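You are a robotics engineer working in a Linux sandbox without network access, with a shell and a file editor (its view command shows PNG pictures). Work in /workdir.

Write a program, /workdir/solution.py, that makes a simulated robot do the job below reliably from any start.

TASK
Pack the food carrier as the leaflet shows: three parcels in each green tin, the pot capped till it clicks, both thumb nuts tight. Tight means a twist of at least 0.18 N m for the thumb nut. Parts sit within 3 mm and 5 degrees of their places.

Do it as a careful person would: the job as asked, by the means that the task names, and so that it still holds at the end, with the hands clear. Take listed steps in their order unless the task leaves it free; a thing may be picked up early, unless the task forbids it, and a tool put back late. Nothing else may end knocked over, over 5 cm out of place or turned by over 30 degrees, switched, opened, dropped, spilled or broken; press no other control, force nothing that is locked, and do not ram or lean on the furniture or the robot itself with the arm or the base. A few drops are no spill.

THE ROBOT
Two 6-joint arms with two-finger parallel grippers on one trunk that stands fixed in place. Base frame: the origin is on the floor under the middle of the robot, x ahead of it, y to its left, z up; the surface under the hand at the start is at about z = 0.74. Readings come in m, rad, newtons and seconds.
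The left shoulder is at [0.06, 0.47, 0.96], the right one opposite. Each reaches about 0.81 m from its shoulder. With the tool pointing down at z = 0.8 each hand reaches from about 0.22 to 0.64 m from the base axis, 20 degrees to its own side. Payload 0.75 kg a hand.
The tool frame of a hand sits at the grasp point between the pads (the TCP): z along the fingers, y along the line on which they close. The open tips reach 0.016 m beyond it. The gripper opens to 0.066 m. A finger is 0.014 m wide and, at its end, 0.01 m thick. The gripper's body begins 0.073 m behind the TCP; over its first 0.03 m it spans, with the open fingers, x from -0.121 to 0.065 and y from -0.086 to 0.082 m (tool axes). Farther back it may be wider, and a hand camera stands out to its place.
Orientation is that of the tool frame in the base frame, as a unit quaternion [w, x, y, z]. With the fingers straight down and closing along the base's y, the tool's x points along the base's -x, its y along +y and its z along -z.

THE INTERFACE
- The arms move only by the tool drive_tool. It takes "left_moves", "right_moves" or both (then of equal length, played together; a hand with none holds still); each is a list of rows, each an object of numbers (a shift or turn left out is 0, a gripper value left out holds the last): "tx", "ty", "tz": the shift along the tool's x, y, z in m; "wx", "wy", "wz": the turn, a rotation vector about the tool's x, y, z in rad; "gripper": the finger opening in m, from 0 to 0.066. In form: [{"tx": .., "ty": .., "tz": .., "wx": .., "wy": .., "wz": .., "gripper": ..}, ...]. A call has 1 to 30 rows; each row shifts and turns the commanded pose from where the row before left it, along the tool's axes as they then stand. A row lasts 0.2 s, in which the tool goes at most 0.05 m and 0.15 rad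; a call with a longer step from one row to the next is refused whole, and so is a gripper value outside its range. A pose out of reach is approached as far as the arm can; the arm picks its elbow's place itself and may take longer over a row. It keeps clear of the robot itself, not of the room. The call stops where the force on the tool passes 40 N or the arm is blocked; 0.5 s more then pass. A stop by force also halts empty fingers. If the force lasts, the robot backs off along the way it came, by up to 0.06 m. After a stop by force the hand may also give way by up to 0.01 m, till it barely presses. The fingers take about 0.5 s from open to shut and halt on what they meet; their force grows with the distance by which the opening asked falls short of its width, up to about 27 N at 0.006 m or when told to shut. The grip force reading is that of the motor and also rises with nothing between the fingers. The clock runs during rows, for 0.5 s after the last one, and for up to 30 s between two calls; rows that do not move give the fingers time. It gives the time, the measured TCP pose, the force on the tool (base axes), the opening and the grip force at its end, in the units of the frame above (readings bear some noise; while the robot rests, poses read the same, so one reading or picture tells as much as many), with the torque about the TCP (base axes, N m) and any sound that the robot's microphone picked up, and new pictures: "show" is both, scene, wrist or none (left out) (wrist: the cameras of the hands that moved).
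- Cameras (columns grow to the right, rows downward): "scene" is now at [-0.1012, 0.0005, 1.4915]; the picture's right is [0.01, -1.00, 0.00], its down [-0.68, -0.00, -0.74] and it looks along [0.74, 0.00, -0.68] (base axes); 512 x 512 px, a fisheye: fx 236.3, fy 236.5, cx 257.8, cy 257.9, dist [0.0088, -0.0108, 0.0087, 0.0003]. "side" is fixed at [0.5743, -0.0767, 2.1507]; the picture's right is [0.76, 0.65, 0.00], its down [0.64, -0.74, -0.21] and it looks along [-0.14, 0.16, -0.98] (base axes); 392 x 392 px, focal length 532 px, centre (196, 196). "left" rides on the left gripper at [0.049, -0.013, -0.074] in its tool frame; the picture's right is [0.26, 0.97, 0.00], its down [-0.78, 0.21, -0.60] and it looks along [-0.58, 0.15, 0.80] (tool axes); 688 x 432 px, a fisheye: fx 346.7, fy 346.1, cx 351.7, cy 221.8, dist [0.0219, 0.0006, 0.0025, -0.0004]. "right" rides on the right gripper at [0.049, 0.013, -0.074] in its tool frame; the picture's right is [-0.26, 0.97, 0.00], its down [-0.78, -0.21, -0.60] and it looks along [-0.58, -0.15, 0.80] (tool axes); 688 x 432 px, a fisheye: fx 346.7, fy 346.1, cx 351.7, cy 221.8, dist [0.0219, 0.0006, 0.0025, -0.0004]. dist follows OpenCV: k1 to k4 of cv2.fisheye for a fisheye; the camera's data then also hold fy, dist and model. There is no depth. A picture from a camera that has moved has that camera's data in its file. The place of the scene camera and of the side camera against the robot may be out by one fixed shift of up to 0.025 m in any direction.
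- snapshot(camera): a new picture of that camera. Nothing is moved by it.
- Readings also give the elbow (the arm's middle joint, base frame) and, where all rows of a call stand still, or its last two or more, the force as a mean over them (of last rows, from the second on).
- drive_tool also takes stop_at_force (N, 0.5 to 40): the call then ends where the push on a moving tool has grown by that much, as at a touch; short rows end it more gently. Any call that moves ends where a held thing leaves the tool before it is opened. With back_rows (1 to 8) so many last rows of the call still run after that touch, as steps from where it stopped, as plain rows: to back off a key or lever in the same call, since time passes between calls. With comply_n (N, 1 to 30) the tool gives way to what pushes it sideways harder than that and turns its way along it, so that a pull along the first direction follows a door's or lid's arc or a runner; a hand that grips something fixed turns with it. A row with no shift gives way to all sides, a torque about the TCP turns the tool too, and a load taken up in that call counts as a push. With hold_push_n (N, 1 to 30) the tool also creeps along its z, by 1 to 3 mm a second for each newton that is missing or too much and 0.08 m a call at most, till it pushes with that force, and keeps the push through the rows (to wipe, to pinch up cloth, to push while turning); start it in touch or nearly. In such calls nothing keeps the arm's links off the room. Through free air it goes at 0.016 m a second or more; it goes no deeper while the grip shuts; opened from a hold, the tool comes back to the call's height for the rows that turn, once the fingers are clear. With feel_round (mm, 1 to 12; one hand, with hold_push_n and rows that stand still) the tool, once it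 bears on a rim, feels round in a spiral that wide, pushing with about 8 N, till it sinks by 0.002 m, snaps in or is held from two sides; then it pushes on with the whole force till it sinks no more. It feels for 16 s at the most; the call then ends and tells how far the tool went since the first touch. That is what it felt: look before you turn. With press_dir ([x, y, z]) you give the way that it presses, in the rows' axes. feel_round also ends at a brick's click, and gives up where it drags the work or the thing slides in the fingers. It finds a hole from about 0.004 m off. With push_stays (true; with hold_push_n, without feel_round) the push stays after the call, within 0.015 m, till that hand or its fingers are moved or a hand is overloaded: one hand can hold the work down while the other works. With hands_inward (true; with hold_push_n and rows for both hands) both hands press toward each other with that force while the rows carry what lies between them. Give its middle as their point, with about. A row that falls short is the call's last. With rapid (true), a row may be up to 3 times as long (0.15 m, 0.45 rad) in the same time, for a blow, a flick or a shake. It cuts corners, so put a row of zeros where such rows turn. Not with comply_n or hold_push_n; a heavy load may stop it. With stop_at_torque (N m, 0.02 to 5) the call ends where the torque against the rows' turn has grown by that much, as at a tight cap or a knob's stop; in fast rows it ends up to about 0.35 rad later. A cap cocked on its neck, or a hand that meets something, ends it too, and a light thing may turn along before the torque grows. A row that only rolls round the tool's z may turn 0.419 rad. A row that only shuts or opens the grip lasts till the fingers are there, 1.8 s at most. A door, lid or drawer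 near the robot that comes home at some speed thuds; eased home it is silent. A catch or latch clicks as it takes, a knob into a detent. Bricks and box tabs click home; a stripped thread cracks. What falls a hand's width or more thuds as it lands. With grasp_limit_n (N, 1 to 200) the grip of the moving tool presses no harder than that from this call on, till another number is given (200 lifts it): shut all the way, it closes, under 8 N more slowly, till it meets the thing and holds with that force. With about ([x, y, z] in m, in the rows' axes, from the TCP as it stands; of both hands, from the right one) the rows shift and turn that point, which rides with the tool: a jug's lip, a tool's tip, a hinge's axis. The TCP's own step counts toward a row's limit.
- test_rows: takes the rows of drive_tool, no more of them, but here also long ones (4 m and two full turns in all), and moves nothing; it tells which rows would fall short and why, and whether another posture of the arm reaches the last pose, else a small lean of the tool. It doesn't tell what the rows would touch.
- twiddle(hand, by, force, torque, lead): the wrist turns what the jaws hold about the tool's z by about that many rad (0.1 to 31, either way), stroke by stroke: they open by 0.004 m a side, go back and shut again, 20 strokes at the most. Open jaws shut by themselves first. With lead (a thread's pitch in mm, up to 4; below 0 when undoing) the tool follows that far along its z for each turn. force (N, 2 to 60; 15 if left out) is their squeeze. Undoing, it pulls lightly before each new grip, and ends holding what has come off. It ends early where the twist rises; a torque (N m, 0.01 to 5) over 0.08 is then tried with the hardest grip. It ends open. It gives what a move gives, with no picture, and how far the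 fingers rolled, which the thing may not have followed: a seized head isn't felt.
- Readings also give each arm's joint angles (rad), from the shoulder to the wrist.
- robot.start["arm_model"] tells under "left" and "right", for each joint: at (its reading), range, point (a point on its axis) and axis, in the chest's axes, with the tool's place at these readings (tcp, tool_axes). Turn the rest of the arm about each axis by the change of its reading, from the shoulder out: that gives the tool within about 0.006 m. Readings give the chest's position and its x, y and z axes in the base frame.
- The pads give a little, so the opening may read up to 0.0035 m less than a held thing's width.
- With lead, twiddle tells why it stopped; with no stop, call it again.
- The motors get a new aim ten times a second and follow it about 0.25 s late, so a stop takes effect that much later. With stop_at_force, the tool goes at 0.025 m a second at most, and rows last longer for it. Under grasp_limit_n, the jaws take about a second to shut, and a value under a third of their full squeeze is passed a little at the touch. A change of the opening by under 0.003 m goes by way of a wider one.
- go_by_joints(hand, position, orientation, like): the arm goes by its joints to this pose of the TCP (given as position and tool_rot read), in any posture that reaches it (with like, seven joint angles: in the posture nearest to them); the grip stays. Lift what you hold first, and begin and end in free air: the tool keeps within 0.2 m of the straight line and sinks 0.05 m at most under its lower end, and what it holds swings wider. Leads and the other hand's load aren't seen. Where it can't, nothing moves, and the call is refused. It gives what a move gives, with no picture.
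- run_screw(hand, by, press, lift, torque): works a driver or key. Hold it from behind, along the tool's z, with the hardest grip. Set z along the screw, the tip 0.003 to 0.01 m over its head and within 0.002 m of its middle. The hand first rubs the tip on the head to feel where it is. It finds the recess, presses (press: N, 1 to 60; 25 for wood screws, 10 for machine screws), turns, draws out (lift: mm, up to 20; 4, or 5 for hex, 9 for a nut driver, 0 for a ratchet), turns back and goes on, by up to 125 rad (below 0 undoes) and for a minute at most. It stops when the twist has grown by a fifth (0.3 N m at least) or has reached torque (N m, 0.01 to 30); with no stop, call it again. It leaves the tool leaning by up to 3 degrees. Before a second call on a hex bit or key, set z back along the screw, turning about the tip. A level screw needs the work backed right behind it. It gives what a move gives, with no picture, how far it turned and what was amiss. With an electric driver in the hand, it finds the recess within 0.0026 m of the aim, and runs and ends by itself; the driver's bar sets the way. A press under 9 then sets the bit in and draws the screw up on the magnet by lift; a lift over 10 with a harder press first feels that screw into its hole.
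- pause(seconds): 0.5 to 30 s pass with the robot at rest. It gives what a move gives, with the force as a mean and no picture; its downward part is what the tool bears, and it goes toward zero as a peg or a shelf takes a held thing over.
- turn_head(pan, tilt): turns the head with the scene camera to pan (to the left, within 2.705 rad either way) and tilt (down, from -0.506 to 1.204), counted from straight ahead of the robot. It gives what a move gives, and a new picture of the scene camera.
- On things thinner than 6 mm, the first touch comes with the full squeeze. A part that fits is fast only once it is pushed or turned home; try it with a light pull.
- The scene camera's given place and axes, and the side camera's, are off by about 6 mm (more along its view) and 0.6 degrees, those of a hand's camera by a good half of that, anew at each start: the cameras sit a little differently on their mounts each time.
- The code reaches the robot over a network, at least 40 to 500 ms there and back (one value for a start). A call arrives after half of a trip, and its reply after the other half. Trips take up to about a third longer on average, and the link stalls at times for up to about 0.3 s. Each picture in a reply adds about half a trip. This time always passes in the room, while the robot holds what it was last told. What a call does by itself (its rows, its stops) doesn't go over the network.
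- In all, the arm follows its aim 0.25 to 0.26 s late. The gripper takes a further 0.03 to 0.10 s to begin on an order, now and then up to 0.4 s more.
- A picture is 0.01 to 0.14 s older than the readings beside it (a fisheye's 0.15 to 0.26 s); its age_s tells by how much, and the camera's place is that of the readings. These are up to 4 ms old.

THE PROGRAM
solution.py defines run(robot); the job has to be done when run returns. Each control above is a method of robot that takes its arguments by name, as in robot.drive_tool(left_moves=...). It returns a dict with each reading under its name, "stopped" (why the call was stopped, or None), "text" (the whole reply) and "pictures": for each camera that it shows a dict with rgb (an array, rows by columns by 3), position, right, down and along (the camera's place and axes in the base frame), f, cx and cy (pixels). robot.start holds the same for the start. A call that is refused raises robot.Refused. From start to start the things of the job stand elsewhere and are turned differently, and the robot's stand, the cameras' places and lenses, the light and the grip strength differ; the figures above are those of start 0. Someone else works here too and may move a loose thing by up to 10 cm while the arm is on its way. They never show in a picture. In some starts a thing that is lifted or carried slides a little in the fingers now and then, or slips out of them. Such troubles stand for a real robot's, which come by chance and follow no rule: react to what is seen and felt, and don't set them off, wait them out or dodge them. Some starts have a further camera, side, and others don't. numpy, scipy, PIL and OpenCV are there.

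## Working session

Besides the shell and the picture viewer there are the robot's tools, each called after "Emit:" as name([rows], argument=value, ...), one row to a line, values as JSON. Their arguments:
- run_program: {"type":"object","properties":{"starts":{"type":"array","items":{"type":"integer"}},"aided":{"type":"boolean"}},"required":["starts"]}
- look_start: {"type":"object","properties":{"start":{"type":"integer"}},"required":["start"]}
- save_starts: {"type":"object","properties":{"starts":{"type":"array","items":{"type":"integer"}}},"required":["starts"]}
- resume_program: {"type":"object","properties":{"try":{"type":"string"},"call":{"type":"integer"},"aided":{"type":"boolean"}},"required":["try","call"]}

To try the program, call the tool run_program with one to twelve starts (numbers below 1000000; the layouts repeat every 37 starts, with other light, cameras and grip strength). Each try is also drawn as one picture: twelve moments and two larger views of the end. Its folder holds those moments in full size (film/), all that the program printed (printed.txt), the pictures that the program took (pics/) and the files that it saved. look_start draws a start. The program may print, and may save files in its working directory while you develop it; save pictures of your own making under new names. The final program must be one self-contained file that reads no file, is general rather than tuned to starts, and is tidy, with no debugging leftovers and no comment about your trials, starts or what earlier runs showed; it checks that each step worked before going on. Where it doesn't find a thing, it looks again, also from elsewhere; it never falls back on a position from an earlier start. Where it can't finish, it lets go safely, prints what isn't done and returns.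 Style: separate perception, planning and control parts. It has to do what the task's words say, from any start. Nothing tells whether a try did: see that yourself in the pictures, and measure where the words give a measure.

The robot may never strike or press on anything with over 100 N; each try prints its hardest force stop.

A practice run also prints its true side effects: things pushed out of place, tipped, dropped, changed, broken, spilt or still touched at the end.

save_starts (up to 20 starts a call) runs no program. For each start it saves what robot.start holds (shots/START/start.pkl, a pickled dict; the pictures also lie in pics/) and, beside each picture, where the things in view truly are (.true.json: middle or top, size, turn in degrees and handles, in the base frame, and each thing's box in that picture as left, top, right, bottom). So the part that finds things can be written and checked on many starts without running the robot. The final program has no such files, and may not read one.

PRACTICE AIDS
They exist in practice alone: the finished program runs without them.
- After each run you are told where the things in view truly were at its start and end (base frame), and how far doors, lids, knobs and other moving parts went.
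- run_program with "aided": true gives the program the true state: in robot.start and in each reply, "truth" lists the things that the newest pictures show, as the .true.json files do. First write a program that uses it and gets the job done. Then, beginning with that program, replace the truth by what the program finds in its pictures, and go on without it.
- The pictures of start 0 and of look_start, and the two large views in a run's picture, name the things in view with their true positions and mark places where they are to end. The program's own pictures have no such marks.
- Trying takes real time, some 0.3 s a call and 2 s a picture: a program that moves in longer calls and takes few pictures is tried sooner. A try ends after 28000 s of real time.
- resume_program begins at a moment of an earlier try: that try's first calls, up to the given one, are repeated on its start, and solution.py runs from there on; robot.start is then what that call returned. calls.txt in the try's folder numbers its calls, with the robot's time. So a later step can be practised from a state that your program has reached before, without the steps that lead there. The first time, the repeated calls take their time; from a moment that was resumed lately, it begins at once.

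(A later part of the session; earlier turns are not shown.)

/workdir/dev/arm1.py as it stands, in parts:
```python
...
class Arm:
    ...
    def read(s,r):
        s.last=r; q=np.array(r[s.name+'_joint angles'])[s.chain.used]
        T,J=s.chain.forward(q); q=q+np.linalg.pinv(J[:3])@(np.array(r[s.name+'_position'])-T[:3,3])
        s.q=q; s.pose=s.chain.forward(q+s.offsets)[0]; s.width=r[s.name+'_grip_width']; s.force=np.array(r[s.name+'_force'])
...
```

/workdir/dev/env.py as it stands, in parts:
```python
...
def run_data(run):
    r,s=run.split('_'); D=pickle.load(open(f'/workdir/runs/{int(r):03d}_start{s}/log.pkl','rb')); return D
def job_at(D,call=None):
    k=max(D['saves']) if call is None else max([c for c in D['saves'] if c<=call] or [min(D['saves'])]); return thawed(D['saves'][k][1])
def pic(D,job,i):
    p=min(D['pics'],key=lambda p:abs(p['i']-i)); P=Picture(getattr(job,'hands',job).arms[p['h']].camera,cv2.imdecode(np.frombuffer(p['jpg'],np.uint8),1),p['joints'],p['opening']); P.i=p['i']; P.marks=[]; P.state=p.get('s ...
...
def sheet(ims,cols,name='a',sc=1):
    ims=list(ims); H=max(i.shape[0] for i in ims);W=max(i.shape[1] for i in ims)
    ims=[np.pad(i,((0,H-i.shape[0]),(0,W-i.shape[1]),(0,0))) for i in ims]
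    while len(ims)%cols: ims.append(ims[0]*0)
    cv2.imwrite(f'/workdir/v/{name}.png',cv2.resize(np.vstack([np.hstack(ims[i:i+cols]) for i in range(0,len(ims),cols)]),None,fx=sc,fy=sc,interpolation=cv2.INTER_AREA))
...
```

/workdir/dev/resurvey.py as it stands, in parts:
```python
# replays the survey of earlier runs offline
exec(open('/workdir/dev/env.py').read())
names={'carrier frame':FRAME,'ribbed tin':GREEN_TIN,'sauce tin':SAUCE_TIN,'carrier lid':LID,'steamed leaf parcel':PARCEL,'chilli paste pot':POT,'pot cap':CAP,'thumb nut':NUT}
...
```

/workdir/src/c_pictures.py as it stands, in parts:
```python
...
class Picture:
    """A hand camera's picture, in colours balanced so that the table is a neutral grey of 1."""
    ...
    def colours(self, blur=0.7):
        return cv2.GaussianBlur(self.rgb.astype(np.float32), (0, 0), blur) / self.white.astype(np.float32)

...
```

View /workdir/v/a.png

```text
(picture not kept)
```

```bash
cd /workdir; cat src/d_outlines.py src/e_fit.py
```

```text
# ======================================================================================
# Perception: the outlines that the parts show to a camera
# ======================================================================================

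@dataclass
class Curve:
    """An edge of a part. Seen from the camera, the channel is higher on the left of the tangents."""
    name: str
    points: np.ndarray
    tangents: np.ndarray
    channel: str
    contrast: float
    reach: float = 1.0

    def only(self, keep):
        return Curve(self.name, self.points[keep], self.tangents[keep], self.channel, self.contrast, self.reach)


def circle(radius, z, count, x=0.0):
    angles = (np.arange(count) + 0.5) * 2 * np.pi / count
    return heading(angles) * radius + (x, 0, z), heading(angles + np.pi / 2)


def segment(start, end, count):
    return np.linspace(start, end, count), np.tile(unit(np.subtract(end, start)), (count, 1))


def joined(*pieces):
    return tuple(np.vstack(part) for part in zip(*pieces))


def flanks(points, tangents, radius, eye):
    """The two outlines of a tube: the one on its right, and the one on its left, which runs backward."""
    side = unit(np.cross(tangents, eye - points)) * radius
    return (points + side, tangents), (points - side, -tangents)


def silhouette(cloud, eye, count):
    """The outline of a convex body that is given by points on it."""
    ahead = unit(cloud.mean(0) - eye)
    right = unit(np.cross(ahead, (0.3, 1.0, 0.0)))
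    rays = cloud - eye
    flat = rays @ np.array([right, np.cross(right, ahead)]).T / (rays @ ahead)[:, None]
    order = cv2.convexHull((flat * 1000).astype(np.float32), returnPoints=False)[:, 0]
    order = np.r_[order, order[0]]
    way = np.r_[0, np.cumsum(np.linalg.norm(np.diff(flat[order], axis=0), axis=1))]

    def along(shares):
        return np.stack([np.interp(shares % 1 * way[-1], way, cloud[order, c]) for c in range(3)], -1)

    shares = np.arange(count) / count
    return along(shares), unit(along(shares + 0.3 / count) - along(shares - 0.3 / count))


def hidden_by_drum(points, eye, radius, top, x=0.0):
    """Whether an upright cylinder with this top stands between the points and the eye."""
    shares = np.clip((top - points[:, 2]) / (eye[2] - points[:, 2]), 0, 1)
    way = points[:, None] + (eye - points)[:, None] * (shares[:, None] * np.linspace(0.2, 1, 8))[..., None]
    return (np.hypot(way[..., 0] - x, way[..., 1]) < radius).any(1) & (shares > 0)


def rim_curves(eye, radius, z, thickness):
    """The two edges of a rolled navy rim, which the picture's blur widens."""
    outer, inner = flanks(*circle(radius, z, 90), np.hypot(thickness, 0.0035 * np.linalg.norm(eye)), eye)
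    return [Curve('rim', *inner, 'navy', 0.12), Curve('rim outside', *outer, 'navy', 0.08, 2.5 * MM)]


def ear_curves(eye, z, rim_r, rim_z):
    curves = []
    for x in (-S.rod_x, S.rod_x):
        points, tangents = circle(S.hole_r, z, 14, x)
        for curve in (Curve('ear', *circle(S.ear_r, z, 28, x), 'bright', 0.1, 3 * MM), Curve('hole', points, -tangents, 'bright', 0.1, 2 * MM)):
            free = np.abs(curve.points[:, 0]) > S.rod_x - 5.5 * MM
            curves.append(curve.only(free & ~hidden_by_drum(curve.points, eye, rim_r + 1.5 * MM, rim_z)))
    return curves


def tin_outline(eye):
    return rim_curves(eye, S.bead_r, S.bead_z, S.bead_t) + ear_curves(eye, S.ear_z, S.bead_r + S.bead_t, S.bead_z + S.bead_t)


def ribbed_tin_outline(eye):
    """Seen from the side, each rib shows a dark flank below its bright crest."""
    curves, side = tin_outline(eye), np.sign(eye[1])
    if abs(eye[1]) > 0.45 * eye[2]:
        for y in (-S.rib_y, S.rib_y):
            edge = y + side * S.rib_half
            curves.append(Curve('rib', *segment((50 * MM * side, edge, S.rib_z), (-50 * MM * side, edge, S.rib_z), 30), 'bright', 0.12, 3 * MM))
    return curves


def lid_outline(eye):
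    bar = flanks(*segment((-25 * MM, 0, S.handle_z), (25 * MM, 0, S.handle_z), 25), S.handle_r, eye)
    return [*rim_curves(eye, S.lid_bead_r, S.lid_bead_z, S.lid_bead_t), Curve('handle', *joined(*bar), 'dark', 0.25),
            *ear_curves(eye, S.lid_ear_z, S.lid_bead_r + S.lid_bead_t, S.lid_bead_z + S.lid_bead_t)]


def frame_outline(eye):
    plate = Curve('rim', *circle(S.plate_r, S.plate_z, 90), 'bright', 0.1)
    curves = [plate.only(np.abs(plate.points[:, 1]) > S.tab_y + 3 * MM)]
    near, far, y, z = S.plate_r + 3 * MM, S.tab_x, S.tab_y, S.plate_z
    tab = joined(segment((near, -y, z), (far - 2 * MM, -y, z), 7), segment((far, 2 * MM - y, z), (far, y - 2 * MM, z), 7),
                 segment((far - 2 * MM, y, z), (near, y, z), 7))
    for side in (-1, 1):
        curves.append(Curve('tab', *(part * (side, side, 1) for part in tab), 'bright', 0.1, 4 * MM))
        curves.append(Curve('tip', *circle(S.tip_r, S.rod_z, 14, side * S.rod_x), 'bright', 0.15, 2 * MM))
    return curves


def drum_outline(eye, radius, foot, top):
    return silhouette(np.vstack([circle(radius, z, 72)[0] for z in (foot, top)]), eye, 60)


def nut_outline(eye):
    points, tangents = circle(S.bore_r, S.nut_z, 12)
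    return [Curve('rim', *drum_outline(eye, S.nut_r, S.nut_foot, S.nut_z), 'brass', 0.15), Curve('bore', points, -tangents, 'bright', 0.2, 2 * MM)]


def cap_outline(eye):
    return [Curve('rim', *drum_outline(eye, S.cap_r, S.cap_foot, S.cap_z), 'red', 0.3)]


def pot_outline(eye):
    """The inner edge of the pot's pale rim."""
    return [Curve('rim', *circle(S.mouth_r, S.pot_z, 60), 'not blue', 0.15)]


def parcel_outline(eye):
    """A parcel is a pillow: full in the middle, thinner at its ends."""
    along, angle = np.meshgrid(np.sin(np.linspace(-1, 1, 11) * np.pi / 2), (np.arange(16) + 0.5) * np.pi / 8)
    across = np.sign(np.cos(angle)) * (S.parcel_y - S.parcel_round) + S.parcel_round * np.cos(angle)
    cloud = np.stack([along * S.parcel_x, across, (S.parcel_z - S.parcel_slope * along ** 4) * (1 + np.sin(angle)) / 2], -1)
    return [Curve('rim', *silhouette(cloud.reshape(-1, 3), eye, 64), 'leaf', 0.13)]


# One finger's tip edge and the two edges that run back from it, in the tool's axes with y counted from the pad.
FINGER_EDGES = np.array([(13.9, 14.1, -12.0), (8.9, 0.1, 15.9), (-1.2, -0.1, 15.2), (-17.7, 4.4, -30.0)]) * MM


def finger_outline(opening):
    corners = FINGER_EDGES + (0, opening / 2, 0)
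    points, tangents = joined(*(segment(a + (b - a) * margin, b - (b - a) * margin, 10)
                                for a, b, margin in zip(corners, corners[1:], (0.08, 0.22, 0.08))))
    mirror = np.array([1, -1, 1])
    return [Curve('finger', *joined((points, tangents), (points * mirror, -tangents * mirror)), 'dark', 0.25)]


# ======================================================================================
# Perception: fitting outlines to pictures
# ======================================================================================

ON_TABLE = np.array([30 * MM, 30 * MM, 0.3 * MM, 0.1 * DEG, 0.1 * DEG, 30 * DEG])
ON_TABLE_OR_TRAY = np.array([30 * MM, 30 * MM, 3 * MM, 0.1 * DEG, 0.1 * DEG, 30 * DEG])
ROUGHLY_ON_TABLE = np.array([30 * MM, 30 * MM, 20 * MM, 4 * DEG, 4 * DEG, 30 * DEG])


class Thing(Estimate):
    """A part, and where it is believed to be."""

    def __init__(self, kind, expected, spread=ON_TABLE):
        super().__init__(expected, spread)
        self.kind = kind

    @property
    def position(self):
        return self.pose[:3, 3]

    def curves(self, picture, names=None):
        eye = apply(inverse(self.pose), picture.eye[:3, 3])
        return [c for c in self.kind.outline(eye) if len(c.points) and (names is None or c.name in names)]


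class Group(Estimate):
    """Things that move as one, about a pivot."""

    def __init__(self, things, pivot, spread):
        super().__init__(pose(pivot), spread)
        self.members = [(thing, inverse(self.pose) @ thing.pose) for thing in things]

    def move(self, step):
        super().move(step)
        for thing, offset in self.members:
            thing.pose = self.pose @ offset


def edge_profiles(picture, placed, curve, steps):
    """The fall of the curve's channel across it, at these steps along its normals in the picture."""
    spots = picture.project(apply(placed, curve.points))
    ahead = unit(picture.project(apply(placed, curve.points + curve.tangents * 0.1 * MM)) - spots)
    normals = ahead[:, ::-1] * (-1, 1)
    wide = np.r_[steps[0] - 1, steps[0] - 0.5, steps, steps[-1] + 0.5, steps[-1] + 1]
    colours, clear = picture.sample(spots[:, None] + normals[:, None] * wide[None, :, None])
    values = colours @ np.array(Picture.CHANNELS[curve.channel])
    if curve.channel == 'red':
        values /= colours.mean(-1) + 0.15
    if curve.channel == 'dark':
        return spots, normals, (values[:, :-4] - values[:, 4:]) * (values[:, :-4] > -0.6) / (0.5 - values[:, :-4])
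    return spots, normals, np.where(clear[:, 2:-2], values[:, :-4] - values[:, 4:], np.nan)


class Sighting:
    """The edges of a thing as one picture shows them. Without a thing, those of the camera's own fingers."""

    EDGE_NOISE, EDGE_BIAS = 0.6, 0.3

    def __init__(self, picture, thing=None, names=None, group=None):
        self.picture, self.thing, self.names, self.group = picture, thing, names, group

    @property
    def placed(self):
        return self.thing.pose if self.thing else self.picture.tool

    def measure(self, reach):
        """Looks for each edge up to so many pixels from where it should be."""
        picture, placed = self.picture, self.placed
        curves = self.thing.curves(picture, self.names) if self.thing else finger_outline(picture.opening)
        found = []
        for group, curve in enumerate(curves):
            span = min(reach, max(2.0, picture.size_of(curve.reach, apply(placed, curve.points[0]))))
            steps = np.arange(-np.ceil(span) - 1, np.ceil(span) + 1.1, 0.5)
            spots, normals, falls = edge_profiles(picture, placed, curve, steps)
            rows, visible = np.arange(len(spots)), np.isfinite(falls[:, len(steps) // 2])
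            best = 2 + np.argmax(np.nan_to_num(falls * (1 - 0.4 * (steps / (span + 1)) ** 2))[:, 2:-2], 1)
            around = np.stack([falls[rows, best + k] for k in (-2, 0, 2)])
            low, peak, high = np.nan_to_num(around)
            good = np.isfinite(around).all(0) & (peak > curve.contrast / 2) & (peak >= low) & (peak >= high)
            offsets = steps[best] + np.clip((high - low) / (2 * (2 * peak - low - high) + 1e-9), -0.5, 0.5)
            weights = good * np.clip(peak / curve.contrast, 0, 1) ** 2
            found.append((curve.points, spots + normals * offsets[:, None], normals, weights, visible,
                          np.full(len(rows), group), np.full(len(rows), curve.name)))
        self.points, self.spots, self.normals, self.weights, self.visible, self.groups, self.labels = (np.concatenate(f) for f in zip(*found))

    def misses(self):
        """How many pixels each edge should lie outside of where it was seen."""
        return ((self.picture.project(apply(self.placed, self.points)) - self.spots) * self.normals).sum(1)

    def support(self, *names, within=1.5):
        """The share of these edges that fit, among all of them and among those in view."""
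        chosen = np.isin(self.labels, names or ('rim',))
        fitting = (chosen & (self.weights > 0.25) & (np.abs(self.misses()) < within)).sum()
        return fitting / max(chosen.sum(), 1), fitting / max((chosen & self.visible).sum(), 1)

    def verdict(self):
        """1 if the picture shows the thing where it is believed to be, -1 if it shows that it isn't there, else 0."""
        self.measure(3)
        of_all, of_visible = self.support(within=2.0)
        if of_all > 0.4 and of_visible > 0.65:
            return 1
        return -1 if of_visible < 0.35 and self.visible[self.labels == 'rim'].mean() > 0.6 else 0

    def equations(self, tolerance):
        """The normal equations for a step of the thing; each curve may look a little fat or thin as a whole."""
        picture, placed = self.picture, self.placed
        points = apply(placed, self.points)
        pixels = picture.project(points[:, None] + np.eye(4, 3) * 1e-5)
        slopes = ((pixels[:, :3] - pixels[:, 3:]) * self.normals[:, None]).sum(2) / 1e-5
        misses = ((pixels[:, 3] - self.spots) * self.normals).sum(1)
        weights = self.weights / (1 + (misses / tolerance) ** 2) ** 2 / (self.EDGE_NOISE * max(1, tolerance / 2)) ** 2
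        rows = np.c_[slopes, np.cross(points - placed[:3, 3], slopes), misses]
        normal = rows.T @ (rows * weights[:, None])
        for group in np.unique(self.groups):
            share = weights * (self.groups == group)
            normal -= np.outer(share @ rows, share @ rows) / (share.sum() + self.EDGE_BIAS ** -2)
        return normal[:6, :6], normal[:6, 6]

    def links(self):
        """For each estimate that matters here, the step of the thing that would look like its own step."""
        picture, origin = self.picture, self.placed[:3, 3]
        tool, jacobian = picture.arm_state()

        def seen_from(pivot):
            matrix = -np.eye(6)
            matrix[:3, 3:] = np.cross(np.eye(3), origin - pivot)
            return matrix

        links = [(picture.camera.mount, seen_from(picture.eye[:3, 3]) @ np.kron(np.eye(2), tool[:3, :3]))]
        if self.thing:
            at_tool = seen_from(tool[:3, 3])
            chain = picture.camera.chain
            links += [(self.thing, np.eye(6)), (picture.wobble, at_tool), (chain.offsets, at_tool @ jacobian), (chain.base, seen_from(chain.shoulder))]
        if self.group:
            links.append((self.group, -seen_from(self.group.pose[:3, 3])))
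        return links


def adjust(sightings, free, tolerance, rounds=3):
    """Moves the free estimates so that the measured edges fit. Returns their remaining uncertainty."""
    place = {id(estimate): slice(6 * k, 6 * k + 6) for k, estimate in enumerate(free)}
    trust = np.concatenate([estimate.spread for estimate in free]) ** -2.0
    for _ in range(rounds):
        matrix, slope = np.diag(trust), trust * np.concatenate([estimate.error() for estimate in free])
        for sighting in sightings:
            normal, pull = sighting.equations(tolerance)
            links = [(place[id(estimate)], link) for estimate, link in sighting.links() if id(estimate) in place]
            for rows, left in links:
                slope[rows] += left.T @ pull
                for columns, right in links:
                    matrix[rows, columns] += left.T @ normal @ right
        step = -np.linalg.solve(matrix, slope)
        for estimate in free:
            estimate.move(step[place[id(estimate)]])
    return np.sqrt(np.diag(np.linalg.inv(matrix))).reshape(-1, 6)


def fit(sightings, free, reaches=(10, 5, 3, 3)):
    """Measures and adjusts in turn, looking less and less far."""
    for reach in reaches:
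        for sighting in sightings:
            sighting.measure(reach)
        doubt = adjust(sightings, free, max(1.2, reach * 0.6) if reach > 3 else 1.2)
    return doubt


def find_yaw(thing, pictures):
    """Turns a round thing to where its ears or tabs show best. Returns how well they stand out."""
    angles = np.arange(0, np.pi, 2 * DEG)
    scores, counts = np.zeros(len(angles)), np.zeros(len(angles))
    for picture in pictures:
        eye = picture.eye[:3, 3]
        for k, angle in enumerate(angles):
            placed = thing.pose @ upright(0, 0, 0, angle)
            curves = [c for c in thing.kind.outline(apply(inverse(placed), eye)) if c.name in thing.kind.yaw_marks]
            merged = Curve('', *joined(*((c.points, c.tangents) for c in curves)), 'bright', 0.1)
            falls = edge_profiles(picture, placed, merged, np.arange(-1, 1.1, 0.5))[2].mean(1)
            scores[k] += np.nansum(np.tanh(falls / merged.contrast))
            counts[k] += np.isfinite(falls).sum()
    scores /= counts + 20
    thing.pose = thing.expected = thing.pose @ upright(0, 0, 0, angles[np.argmax(scores)])
    return scores.max()
```

```bash
cd /workdir; cat src/c_pictures.py | sed -n 40,139p; cat dev/env.py
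```

```text
    def __init__(self, chain, data, joints):
        self.chain, self.lens = chain, Lens(data)
        axes = Rotation.from_matrix(np.array([data['right'], data['down'], data['along']]).T).as_matrix()
        self.mount = Estimate(inverse(chain.forward(joints)[0]) @ pose(data['position'], axes), [3 * MM] * 3 + [0.35 * DEG] * 3)
        self.table_colours = []


class Picture:
    """A hand camera's picture, in colours balanced so that the table is a neutral grey of 1."""

    CHANNELS = {'bright': (1 / 3, 1 / 3, 1 / 3), 'dark': (-1 / 3, -1 / 3, -1 / 3), 'navy': (0, -1, 1), 'not navy': (0, 1, -1),
                'leaf': (0.43, 0.43, -1.07), 'brass': (0.7, 0.35, -1), 'red': (1, -1.5, 0.5), 'not blue': (0, 0, -1)}

    def __init__(self, camera, rgb, joints, opening):
        self.camera, self.lens, self.joints, self.opening = camera, camera.lens, joints, opening
        self.wobble = Estimate(pose(), [0.25 * MM] * 3 + [0.05 * DEG] * 3)
        self._arm_state = (None, None)
        self.rgb = np.ascontiguousarray(rgb)
        self.white = self._table_colour()
        self.blocked = self._black_things()

    def _table_colour(self):
        """The exposure comes from this picture, the colour cast from all of this camera's."""
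        grid = np.stack(np.meshgrid(*(np.arange(0, n, 6) for n in self.lens.size)), -1).reshape(-1, 2)
        spots, colours = self.on_plane(grid, TABLE_Z), self.rgb[grid[:, 1], grid[:, 0]] + 1.0
        likely = (spots[:, 0] > 0.2) & (spots[:, 0] < 0.7) & (np.abs(spots[:, 1]) < 0.6)
        likely &= (colours.min(1) > 55) & (colours.max(1) < 1.45 * colours.min(1))
        known = self.camera.table_colours
        if likely.sum() > 300:
            logs = np.log(colours[likely])
            mode = np.median(logs, 0)
            for _ in range(4):
                off = logs - mode
                closeness = np.exp(-off.var(1) / 0.03 ** 2 - (off.mean(1) / 0.25) ** 2)
                mode = closeness @ logs / closeness.sum()
            known.append(np.exp(mode))
            usual = np.median(known, 0)
            return usual * np.clip(np.exp(mode).mean() / usual.mean(), 0.75, 1.3)
        return np.median(known, 0) if known else np.full(3, 128.0)

    def _black_things(self):
        """Where the fingers hide what lies behind them."""
        colour = self.colours(1.5)
        top, low = colour.max(2), colour.min(2)
        rays = self.lens.all_rays @ self.camera.mount.pose[:3, :3].T
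        black = ((top < 0.5) & (top - low < 0.05 + 0.15 * top) & (rays[..., 0] < -0.39 * rays[..., 2])).astype(np.uint8)
        black = cv2.morphologyEx(black, cv2.MORPH_OPEN, np.ones((5, 5), np.uint8))
        black[[0, -1]] = black[:, [0, -1]] = 1
        return cv2.dilate(black, np.ones((7, 7), np.uint8)) > 0

    def colours(self, blur=0.7):
        return cv2.GaussianBlur(self.rgb.astype(np.float32), (0, 0), blur) / self.white.astype(np.float32)

    def arm_state(self):
        """The tool's true pose and the arm's Jacobian."""
        chain = self.camera.chain
        key = chain.offsets.angles.tobytes() + chain.base.pose.tobytes()
        if self._arm_state[0] != key:
            self._arm_state = (key, chain.true_forward(self.joints))
        return self._arm_state[1]

    @property
    def tool(self):
        return nudged(self.arm_state()[0], self.wobble.error())

    @property
    def eye(self):
        return self.tool @ self.camera.mount.pose

    def project(self, points):
        return self.lens.pixels(apply(inverse(self.eye), points))

    def size_of(self, length, point):
        """How many pixels a length spans at this point."""
        return length * self.lens.focal[0] / np.linalg.norm(point - self.eye[:3, 3])

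    def looks_down_on(self, point):
        way = point - self.eye[:3, 3]
        return np.hypot(way[0], way[1]) < -1.5 * way[2]

    def on_plane(self, pixels, z):
        eye = self.eye
        rays = self.lens.rays(np.asarray(pixels, float)) @ eye[:3, :3].T
        return eye[:3, 3] + rays * ((z - eye[2, 3]) / np.minimum(rays[..., 2:], -1e-3))

    def sample(self, pixels):
        """Balanced colours at these pixels, and whether each can be seen."""
        colours = cv2.remap(self.rgb, pixels.astype(np.float32), None, cv2.INTER_LINEAR) / self.white
        return np.minimum(colours, 255 / self.white.max()), self.clear(pixels)

    def hide(self, points):
        """Marks what lies behind the body that these points span as hidden."""
        hull = cv2.convexHull(np.rint(self.project(points)).astype(np.int32))
        mask = cv2.fillConvexPoly(np.zeros(self.blocked.shape, np.uint8), hull, 1)
        self.blocked = self.blocked | (cv2.dilate(mask, np.ones((7, 7), np.uint8)) > 0)

    def clear(self, pixels):
        spots = np.clip(np.rint(pixels), 0, self.lens.size - 1).astype(int)
        return ~self.blocked[spots[..., 1], spots[..., 0]]
# loads the whole program offline
import glob,sys
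__name__='prog'
for f in ['src/a_head.py','src/b_dims.py','src/k_chain.py','src/c_pictures.py','src/d_outlines.py','src/e_fit.py','src/f_detect.py']+sorted(glob.glob('/workdir/src/g_*.py'))+sorted(glob.glob('/workdir/src/[lmn]_*.py'))+['dev/hooks.py']:
    import types; sys.modules.setdefault('prog',types.ModuleType('prog'))
    exec(compile(open(f if f[0]=='/' else '/workdir/'+f).read(),f,'exec'))
def run_data(run):
    r,s=run.split('_'); D=pickle.load(open(f'/workdir/runs/{int(r):03d}_start{s}/log.pkl','rb')); return D
def job_at(D,call=None):
    k=max(D['saves']) if call is None else max([c for c in D['saves'] if c<=call] or [min(D['saves'])]); return thawed(D['saves'][k][1])
def pic(D,job,i):
    p=min(D['pics'],key=lambda p:abs(p['i']-i)); P=Picture(getattr(job,'hands',job).arms[p['h']].camera,cv2.imdecode(np.frombuffer(p['jpg'],np.uint8),1),p['joints'],p['opening']); P.i=p['i']; P.marks=[]; P.state=p.get('state'); return P
def truth_at(D,i): return D['log'][i-D['base']][2].get('truth')
def sheet(ims,cols,name='a',sc=1):
    ims=list(ims); H=max(i.shape[0] for i in ims);W=max(i.shape[1] for i in ims)
    ims=[np.pad(i,((0,H-i.shape[0]),(0,W-i.shape[1]),(0,0))) for i in ims]
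    while len(ims)%cols: ims.append(ims[0]*0)
    cv2.imwrite(f'/workdir/v/{name}.png',cv2.resize(np.vstack([np.hstack(ims[i:i+cols]) for i in range(0,len(ims),cols)]),None,fx=sc,fy=sc,interpolation=cv2.INTER_AREA))
def rect(P,placed,z,hx,hy,cell):
    x,y=np.mgrid[-hx:hx:cell,-hy:hy:cell]; c,_=P.sample(P.project(apply(placed,np.stack([x,y,0*x+z],-1)))); return np.clip(c*125,0,255).astype(np.uint8)[...,::-1].copy()
def shown(P,sc=1,crop=None):
    im=np.clip(P.rgb/P.white*125,0,255).astype(np.uint8)[...,::-1]; x0,y0,x1,y1=crop or (0,0,688,432); im=cv2.resize(np.ascontiguousarray(im[y0:y1,x0:x1]),None,fx=sc,fy=sc,interpolation=cv2.INTER_CUBIC if sc>1 else cv2.INTER_AREA)
    for uv,ok,vis in P.marks:
        for u,o,v in zip(uv,ok,vis):
            if np.abs(u).max()<3000: cv2.circle(im,tuple(int(z) for z in (u-(x0,y0)+.5)*sc*4-2),5,(0,255,0) if o else (0,0,255) if v else (255,120,0),-1,shift=2)
    cv2.putText(im,str(P.i),(4,14),0,.5,(255,0,255)); return im
```

```bash
cd /workdir; echo S7; awk '$1>=275 && $1<=331' runs/023_start7/notes.txt | grep -v "test ok" | grep -v "  fit " | cut -c1-175; echo S9; awk '$1>=509 && $1<=514' runs/023_start9/notes.txt | cut -c1-250; echo S10;  awk '$1>=233 && $1<=238' runs/023_start10/notes.txt | cut -c1-250
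```

```text
S7
276 plan parcel left direct 7.94 tilt 32.10 grip [ 3.  -2.5 24.8] goal [253.  351.6 802.1]
278   l p [537.6  -6.9 811.4] e [ -1.7   3.7 -13.4   1.3   1.1   0.2] F [-5.7  6.2  3.7] w 66.10 
279 seen parcel [540.8 -13.8 740. ] yaw 149.6 tilt 0.0 err [ 3.8 -1.8 -0.5] yaw -0.4 truetilt 0
280   l p [540.2 -10.7 783.8] e [ 0.7 -0.6 -2.  -0.1 -0.1  0. ] F [ 0.7 -1.   2.5] w 42.10 
281 near parcel [540.8 -13.7 740. ] yaw 149.5 tilt 0.0 err [ 3.8 -1.7 -0.5] yaw -0.5 truetilt 0
282   l p [538.9  -9.8 764.5] e [-0.6  0.3 -0.3  0.1  0.2  0. ] F [-14.6  12.5   4.9] w 42.10 
283   l p [540.3 -10.7 765.5] e [ 0.8 -0.6  0.6 -0.1  0.   0. ] F [-5.3  4.4  3.5] w 27.40 
284   l p [541.  -11.7 788.3] e [  1.5  -1.6 -11.5  -0.2  -0.3  -0. ] F [-3.4  1.9  4.2] w 5.30 stopped in row 4 (left hand): the held thing left the tool; the commanded pose 
284 TROUBLE the left arm stopped in row 4 (left hand): the held thing left the tool; the commanded pose is now the measured one
285   l p [541.5 -11.7 787.3] e [ 0.5  0.  -1.1 -0.1 -0.   0. ] F [-10.4   9.    3.4] w 0.00 
286   l p [538.3  -8.9 813.7] e [ -3.2   2.8 -23.6   1.3   1.2  -0.1] F [ 1.8 -1.9 -8.1] w 0.00 
288   l p [476.4  58.7 910.9] e [ -0.6   1.9 -20.4   1.1   0.9  -0.1] F [ 1.4 -0.8  4.7] w 65.70 
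289 found parcel [535.  -22.5 739.8] yaw 149.5 tilt 0.1 err [ 3.  -1.5 -0.7] yaw -0.5 truetilt 0
291 plan parcel left direct 8.04 tilt 32.10 grip [ 3.  -2.5 24.8] goal [253.  351.6 802.1]
293   l p [532.6 -19.8 823.4] e [-1.1 -0.9 -1.3  0.3  0.2  0.1] F [ 1.7 -1.3  3.9] w 65.70 
294 seen parcel [535.8 -22.2 739.8] yaw 149.7 tilt 0.1 err [ 3.8 -1.2 -0.7] yaw -0.3 truetilt 0
295   l p [534.1 -17.8 784.9] e [-0.4  0.7 -0.8  0.3  0.1 -0.1] F [-0.7  0.8  3.8] w 41.40 
296 near parcel [535.9 -22.4 740. ] yaw 149.7 tilt 0.1 err [ 3.9 -1.5 -0.5] yaw -0.3 truetilt 0
297   l p [536.3 -18.8 765.5] e [ 1.7 -0.   0.7 -0.2  0.1  0.1] F [-15.6  12.9   5. ] w 41.40 
298   l p [537.7 -19.7 765.1] e [ 3.1 -0.9  0.3 -0.8 -0.4  0.1] F [ 7.7 -8.2  1.3] w 27.60 
299   l p [536.1 -18.1 787.9] e [  1.5   0.7 -11.9  -0.4   0.    0. ] F [-8.5  8.1  2.8] w 2.40 stopped in row 5 (left hand): the held thing left the tool; the commanded pose 
299 TROUBLE the left arm stopped in row 5 (left hand): the held thing left the tool; the commanded pose is now the measured one
300   l p [536.2 -18.1 787.1] e [ 0.1  0.  -0.8  0.   0.   0. ] F [-10.4   9.7   3.7] w 0.00 
301   l p [533.  -14.9 815.2] e [ -3.1   3.3 -21.9   1.    1.   -0. ] F [ 0.9 -1.4 -6.9] w 0.00 
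303   l p [467.8  52.6 910.8] e [ -2.6   0.9 -20.5   0.9   0.8  -0.4] F [-3.3  3.2  2.5] w 65.50 
304 found parcel [528.9 -29.7 739.8] yaw 149.5 tilt 0.1 err [ 3.9 -2.7 -0.7] yaw -0.5 truetilt 0
306 plan parcel left direct 8.08 tilt 32.10 grip [ 3.  -2.5 24.8] goal [253.  351.6 802.1]
308   l p [526.4 -26.4 822.7] e [-1.3 -0.4 -2.   0.1  0.1 -0.1] F [ 2.6 -3.3  4. ] w 65.50 
309 seen parcel [529.  -28.9 739.8] yaw 149.7 tilt 0.1 err [ 4.  -1.9 -0.7] yaw -0.3 truetilt 0
310   l p [528.4 -24.5 784.7] e [ 0.6  0.7 -0.9  0.3  0.2  0.3] F [-5.   5.3  4.2] w 41.80 
311 near parcel [529.1 -29.1 739.9] yaw 149.6 tilt 0.1 err [ 4.1 -2.1 -0.6] yaw -0.4 truetilt 0
312   l p [528.  -24.4 764.3] e [ 0.2  1.  -0.4  0.3  0.2  0.1] F [-6.4  8.3  4.9] w 41.80 
313   l p [528.3 -24.7 764.3] e [ 0.4  0.7 -0.4  0.2  0.1  0.1] F [-5.6  6.1  5. ] w 28.20 
314   l p [528.9 -25.1 801.6] e [1.1 0.4 1.9 0.  0.1 0.1] F [10.2 -9.9 -7.2] w 28.20 
315 held parcel [529.5 -29.4 778.1] yaw 149.9 tilt 0.6 err [ 3.5 -1.4  0.6] yaw -0.1 truetilt 0
317   l p [258.5 351.8 859.5] e [ 1.2 -1.6  1.5 -1.3 -0.5 -0.5] F [1.2 0.5 4. ] w 28.10 
318 held parcel [254.4 349.9 836.1] yaw 77.7 tilt 1.3 err [6.4 1.1 0.6] yaw -0.3 truetilt 1
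318 base green tin [288.  344.7 785. ] yaw 78.3 tilt 0.2 err [ 7.  -0.4  0. ] yaw -0.7 truetilt 0
319   l p [257.8 352.  837.6] e [-0.1 -1.2  0.1 -0.5 -0.  -0. ] F [2.8 1.1 5.2] w 28.10 
320 held parcel [254.7 349.7 816. ] yaw 76.8 tilt 15.4 err [6.  1.2 2.2] yaw -2.2 truetilt 1
320 base green tin [288.1 344.4 785.1] yaw 78.3 tilt 0.2 err [ 7.2 -0.6  0.1] yaw -0.7 truetilt 0
321   l p [262.5 350.5 831.5] e [ 1.2  0.4  0.7  0.1 -0.4  0.6] F [-7.7  1.3  0.6] w 28.10 
322   l p [260.5 350.5 830.7] e [-0.8  0.4 -0.1  0.2  0.3 -0.4] F [2.5 1.3 4.7] w 28.10 
323   l p [261.  350.3 831. ] e [-0.3  0.3  0.2  0.2 -0.3  0.3] F [2.7 0.  4.1] w 28.10 
324   l p [259.8 350.4 825.4] e [-1.4  0.4  2.6 -0.3  0.7  0.1] F [-8.5  5.5 21. ] w 28.10 
325   l p [260.2 350.4 825.3] e [-1.1  0.4  2.5 -0.4  0.5 -0.1] F [-7.6  5.5 29.9] w 28.10 
326   l p [257.  351.2 824. ] e [-4.3  1.1  1.2 -0.4  0.7 -1. ] F [-1.6  0.4 -3.6] w 30.20 stopped in row 2 (left hand): the force on the tool passed its limit at 47 N (the re
327   l p [259.  351.3 872.2] e [ 2.   0.1  3.3 -0.4 -0.3  0.2] F [ 0.   0.1 -7.6] w 30.20 
329   l p [306.1 348.2 946.1] e [ 0.7  2.4  3.  -0.3 -0.3  0.3] F [1.4 0.  4.8] w 66.10 
330 frame frame [287.1 344.2 739.4] yaw 78.2 tilt 0.1 err [ 6.1 -0.8 -0.6] yaw -0.8 truetilt 0
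330 packed parcel [248.7 351.7 789.8] yaw 78.7 tilt 0.2 err [ 5.8 -0.3  0.3] yaw -0.3 truetilt 0 [-4.6  0.2  0.1  0.   0.   0.5]
330 == checkpoint step 9 t  cpu 60.95
S9
509   fit yellow tin [ 0.1  0.   0.  -0.  -0.   0.2] support 0.69 0.98
509 frame frame [331.1 105.3 739.5] yaw 95.1 tilt 0.0 err [ 5.2 -0.8 -0.5] yaw 0.1 truetilt 0
509   fit cap [ 0.8 -1.4  1.2 -3.6  1.5 -0. ] support 1.00 1.00
509 packed cap [331.4 103.8 845.3] yaw -175.4 tilt 3.7 err [ 4.5 -0.9 -0.7] yaw -71.4 truetilt 0 [ 0.7 -1.5  1.2 -3.6  1.5 -0. ]
509 == checkpoint step 12 t  cpu 80.69
509 TROUBLE the lid is out of reach
510   l p [346.2 113.1 945.7] e [-0.1  0.2 -0.5  0.1  0.1  0. ] F [ 0.9 -1.7  4.5] w 66.20 
511   l p [345.5 113.3 994.1] e [-0.7  0.2 -1.6  0.4  0.5 -0.1] F [ 1.2 -1.9 -6.6] w 66.20 
512 test ok
513   l p [468.7  13.7 920.8] e [ 0.2  0.4 -3.   0.4  0.6  0.1] F [ 1.1 -1.9  5.5] w 66.20 
514   fit lid [-0.1  0.2  0.1 -0.1  0.  -0.3] support 0.94 0.99
514 found lid [539.6 -77.5 740.1] yaw 89.7 tilt 0.1 err [ 3.6 -2.5  0.1] yaw -0.3 truetilt 0
514 TROUBLE the lid is out of reach
S10
233   fit green tin [-0.8  0.   0.   0.   0.  -0.2] support 0.71 0.98
233 frame frame [371.8 320.2 739.6] yaw 91.4 tilt 0.1 err [-1.2  1.1 -0.4] yaw 0.4 truetilt 0
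233   fit parcel [-2.3  0.5  0.  -0.  -0.  -0.2] support 0.58 0.71
233 packed parcel [404.7 321.4 789.6] yaw 91.3 tilt 0.1 err [-3.3  1.4  0.1] yaw 0.3 truetilt 0 [-1.5  0.6 -0.  -0.  -0.  -0. ]
233 == checkpoint step 8 t  cpu 47.42
233 TROUBLE the parcel is out of reach
234   l p [384.  327.4 943.3] e [-0.2  0.1 -0.5  0.   0.1 -0. ] F [ 0.1 -0.7  5.3] w 66.20 
235   l p [383.2 328.2 991.3] e [-0.8  0.8 -2.   0.   0.4 -0.2] F [ 1.  -0.3 -7.1] w 66.20 
236 test ok
237   l p [546.7  59.6 902.2] e [-0.1  0.7 -7.   0.7  0.3 -0.1] F [ 1.3 -0.8  4.2] w 66.20 
238   fit parcel [ 0.1 -0.2 -0.2  0.1 -0.  -0.5] support 1.00 1.00
238 found parcel [640.2 -35.3 739.8] yaw 95.4 tilt 0.1 err [-0.8  1.7 -0.7] yaw 0.4 truetilt 0
238 TROUBLE the parcel is out of reach
```

```bash
cd /workdir; export OMP_NUM_THREADS=1 OPENBLAS_NUM_THREADS=1; cat > /tmp/t.py <<'E'
exec(open('/workdir/dev/env.py').read())
ims=[]
for run,i in (('23_2',310),('23_5',327),('23_7',320),('23_16',263),('23_10',233)):
    D=run_data(run); job=job_at(D,i); P=pic(D,job,i); c=P.colours(0.8)[20:320,200:520]
    m=c.mean(-1)
    a=c@np.array(Picture.CHANNELS['leaf'])
    b=(c@np.array((0.5,0.5,-1)))/(m+0.1)
    d=(c@np.array((0.75,0.25,-1)))/(m+0.1)
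    g=lambda x,s:np.repeat(np.clip(x*s+60,0,255).astype(np.uint8)[...,None],3,2)
    ims+=[np.clip(c*250,0,255).astype(np.uint8)[...,::-1],g(a,500),g(b,300),g(d,300)]
sheet(ims,4,sc=0.85)
E
python3 /tmp/t.py
```

```text
(no output)
```

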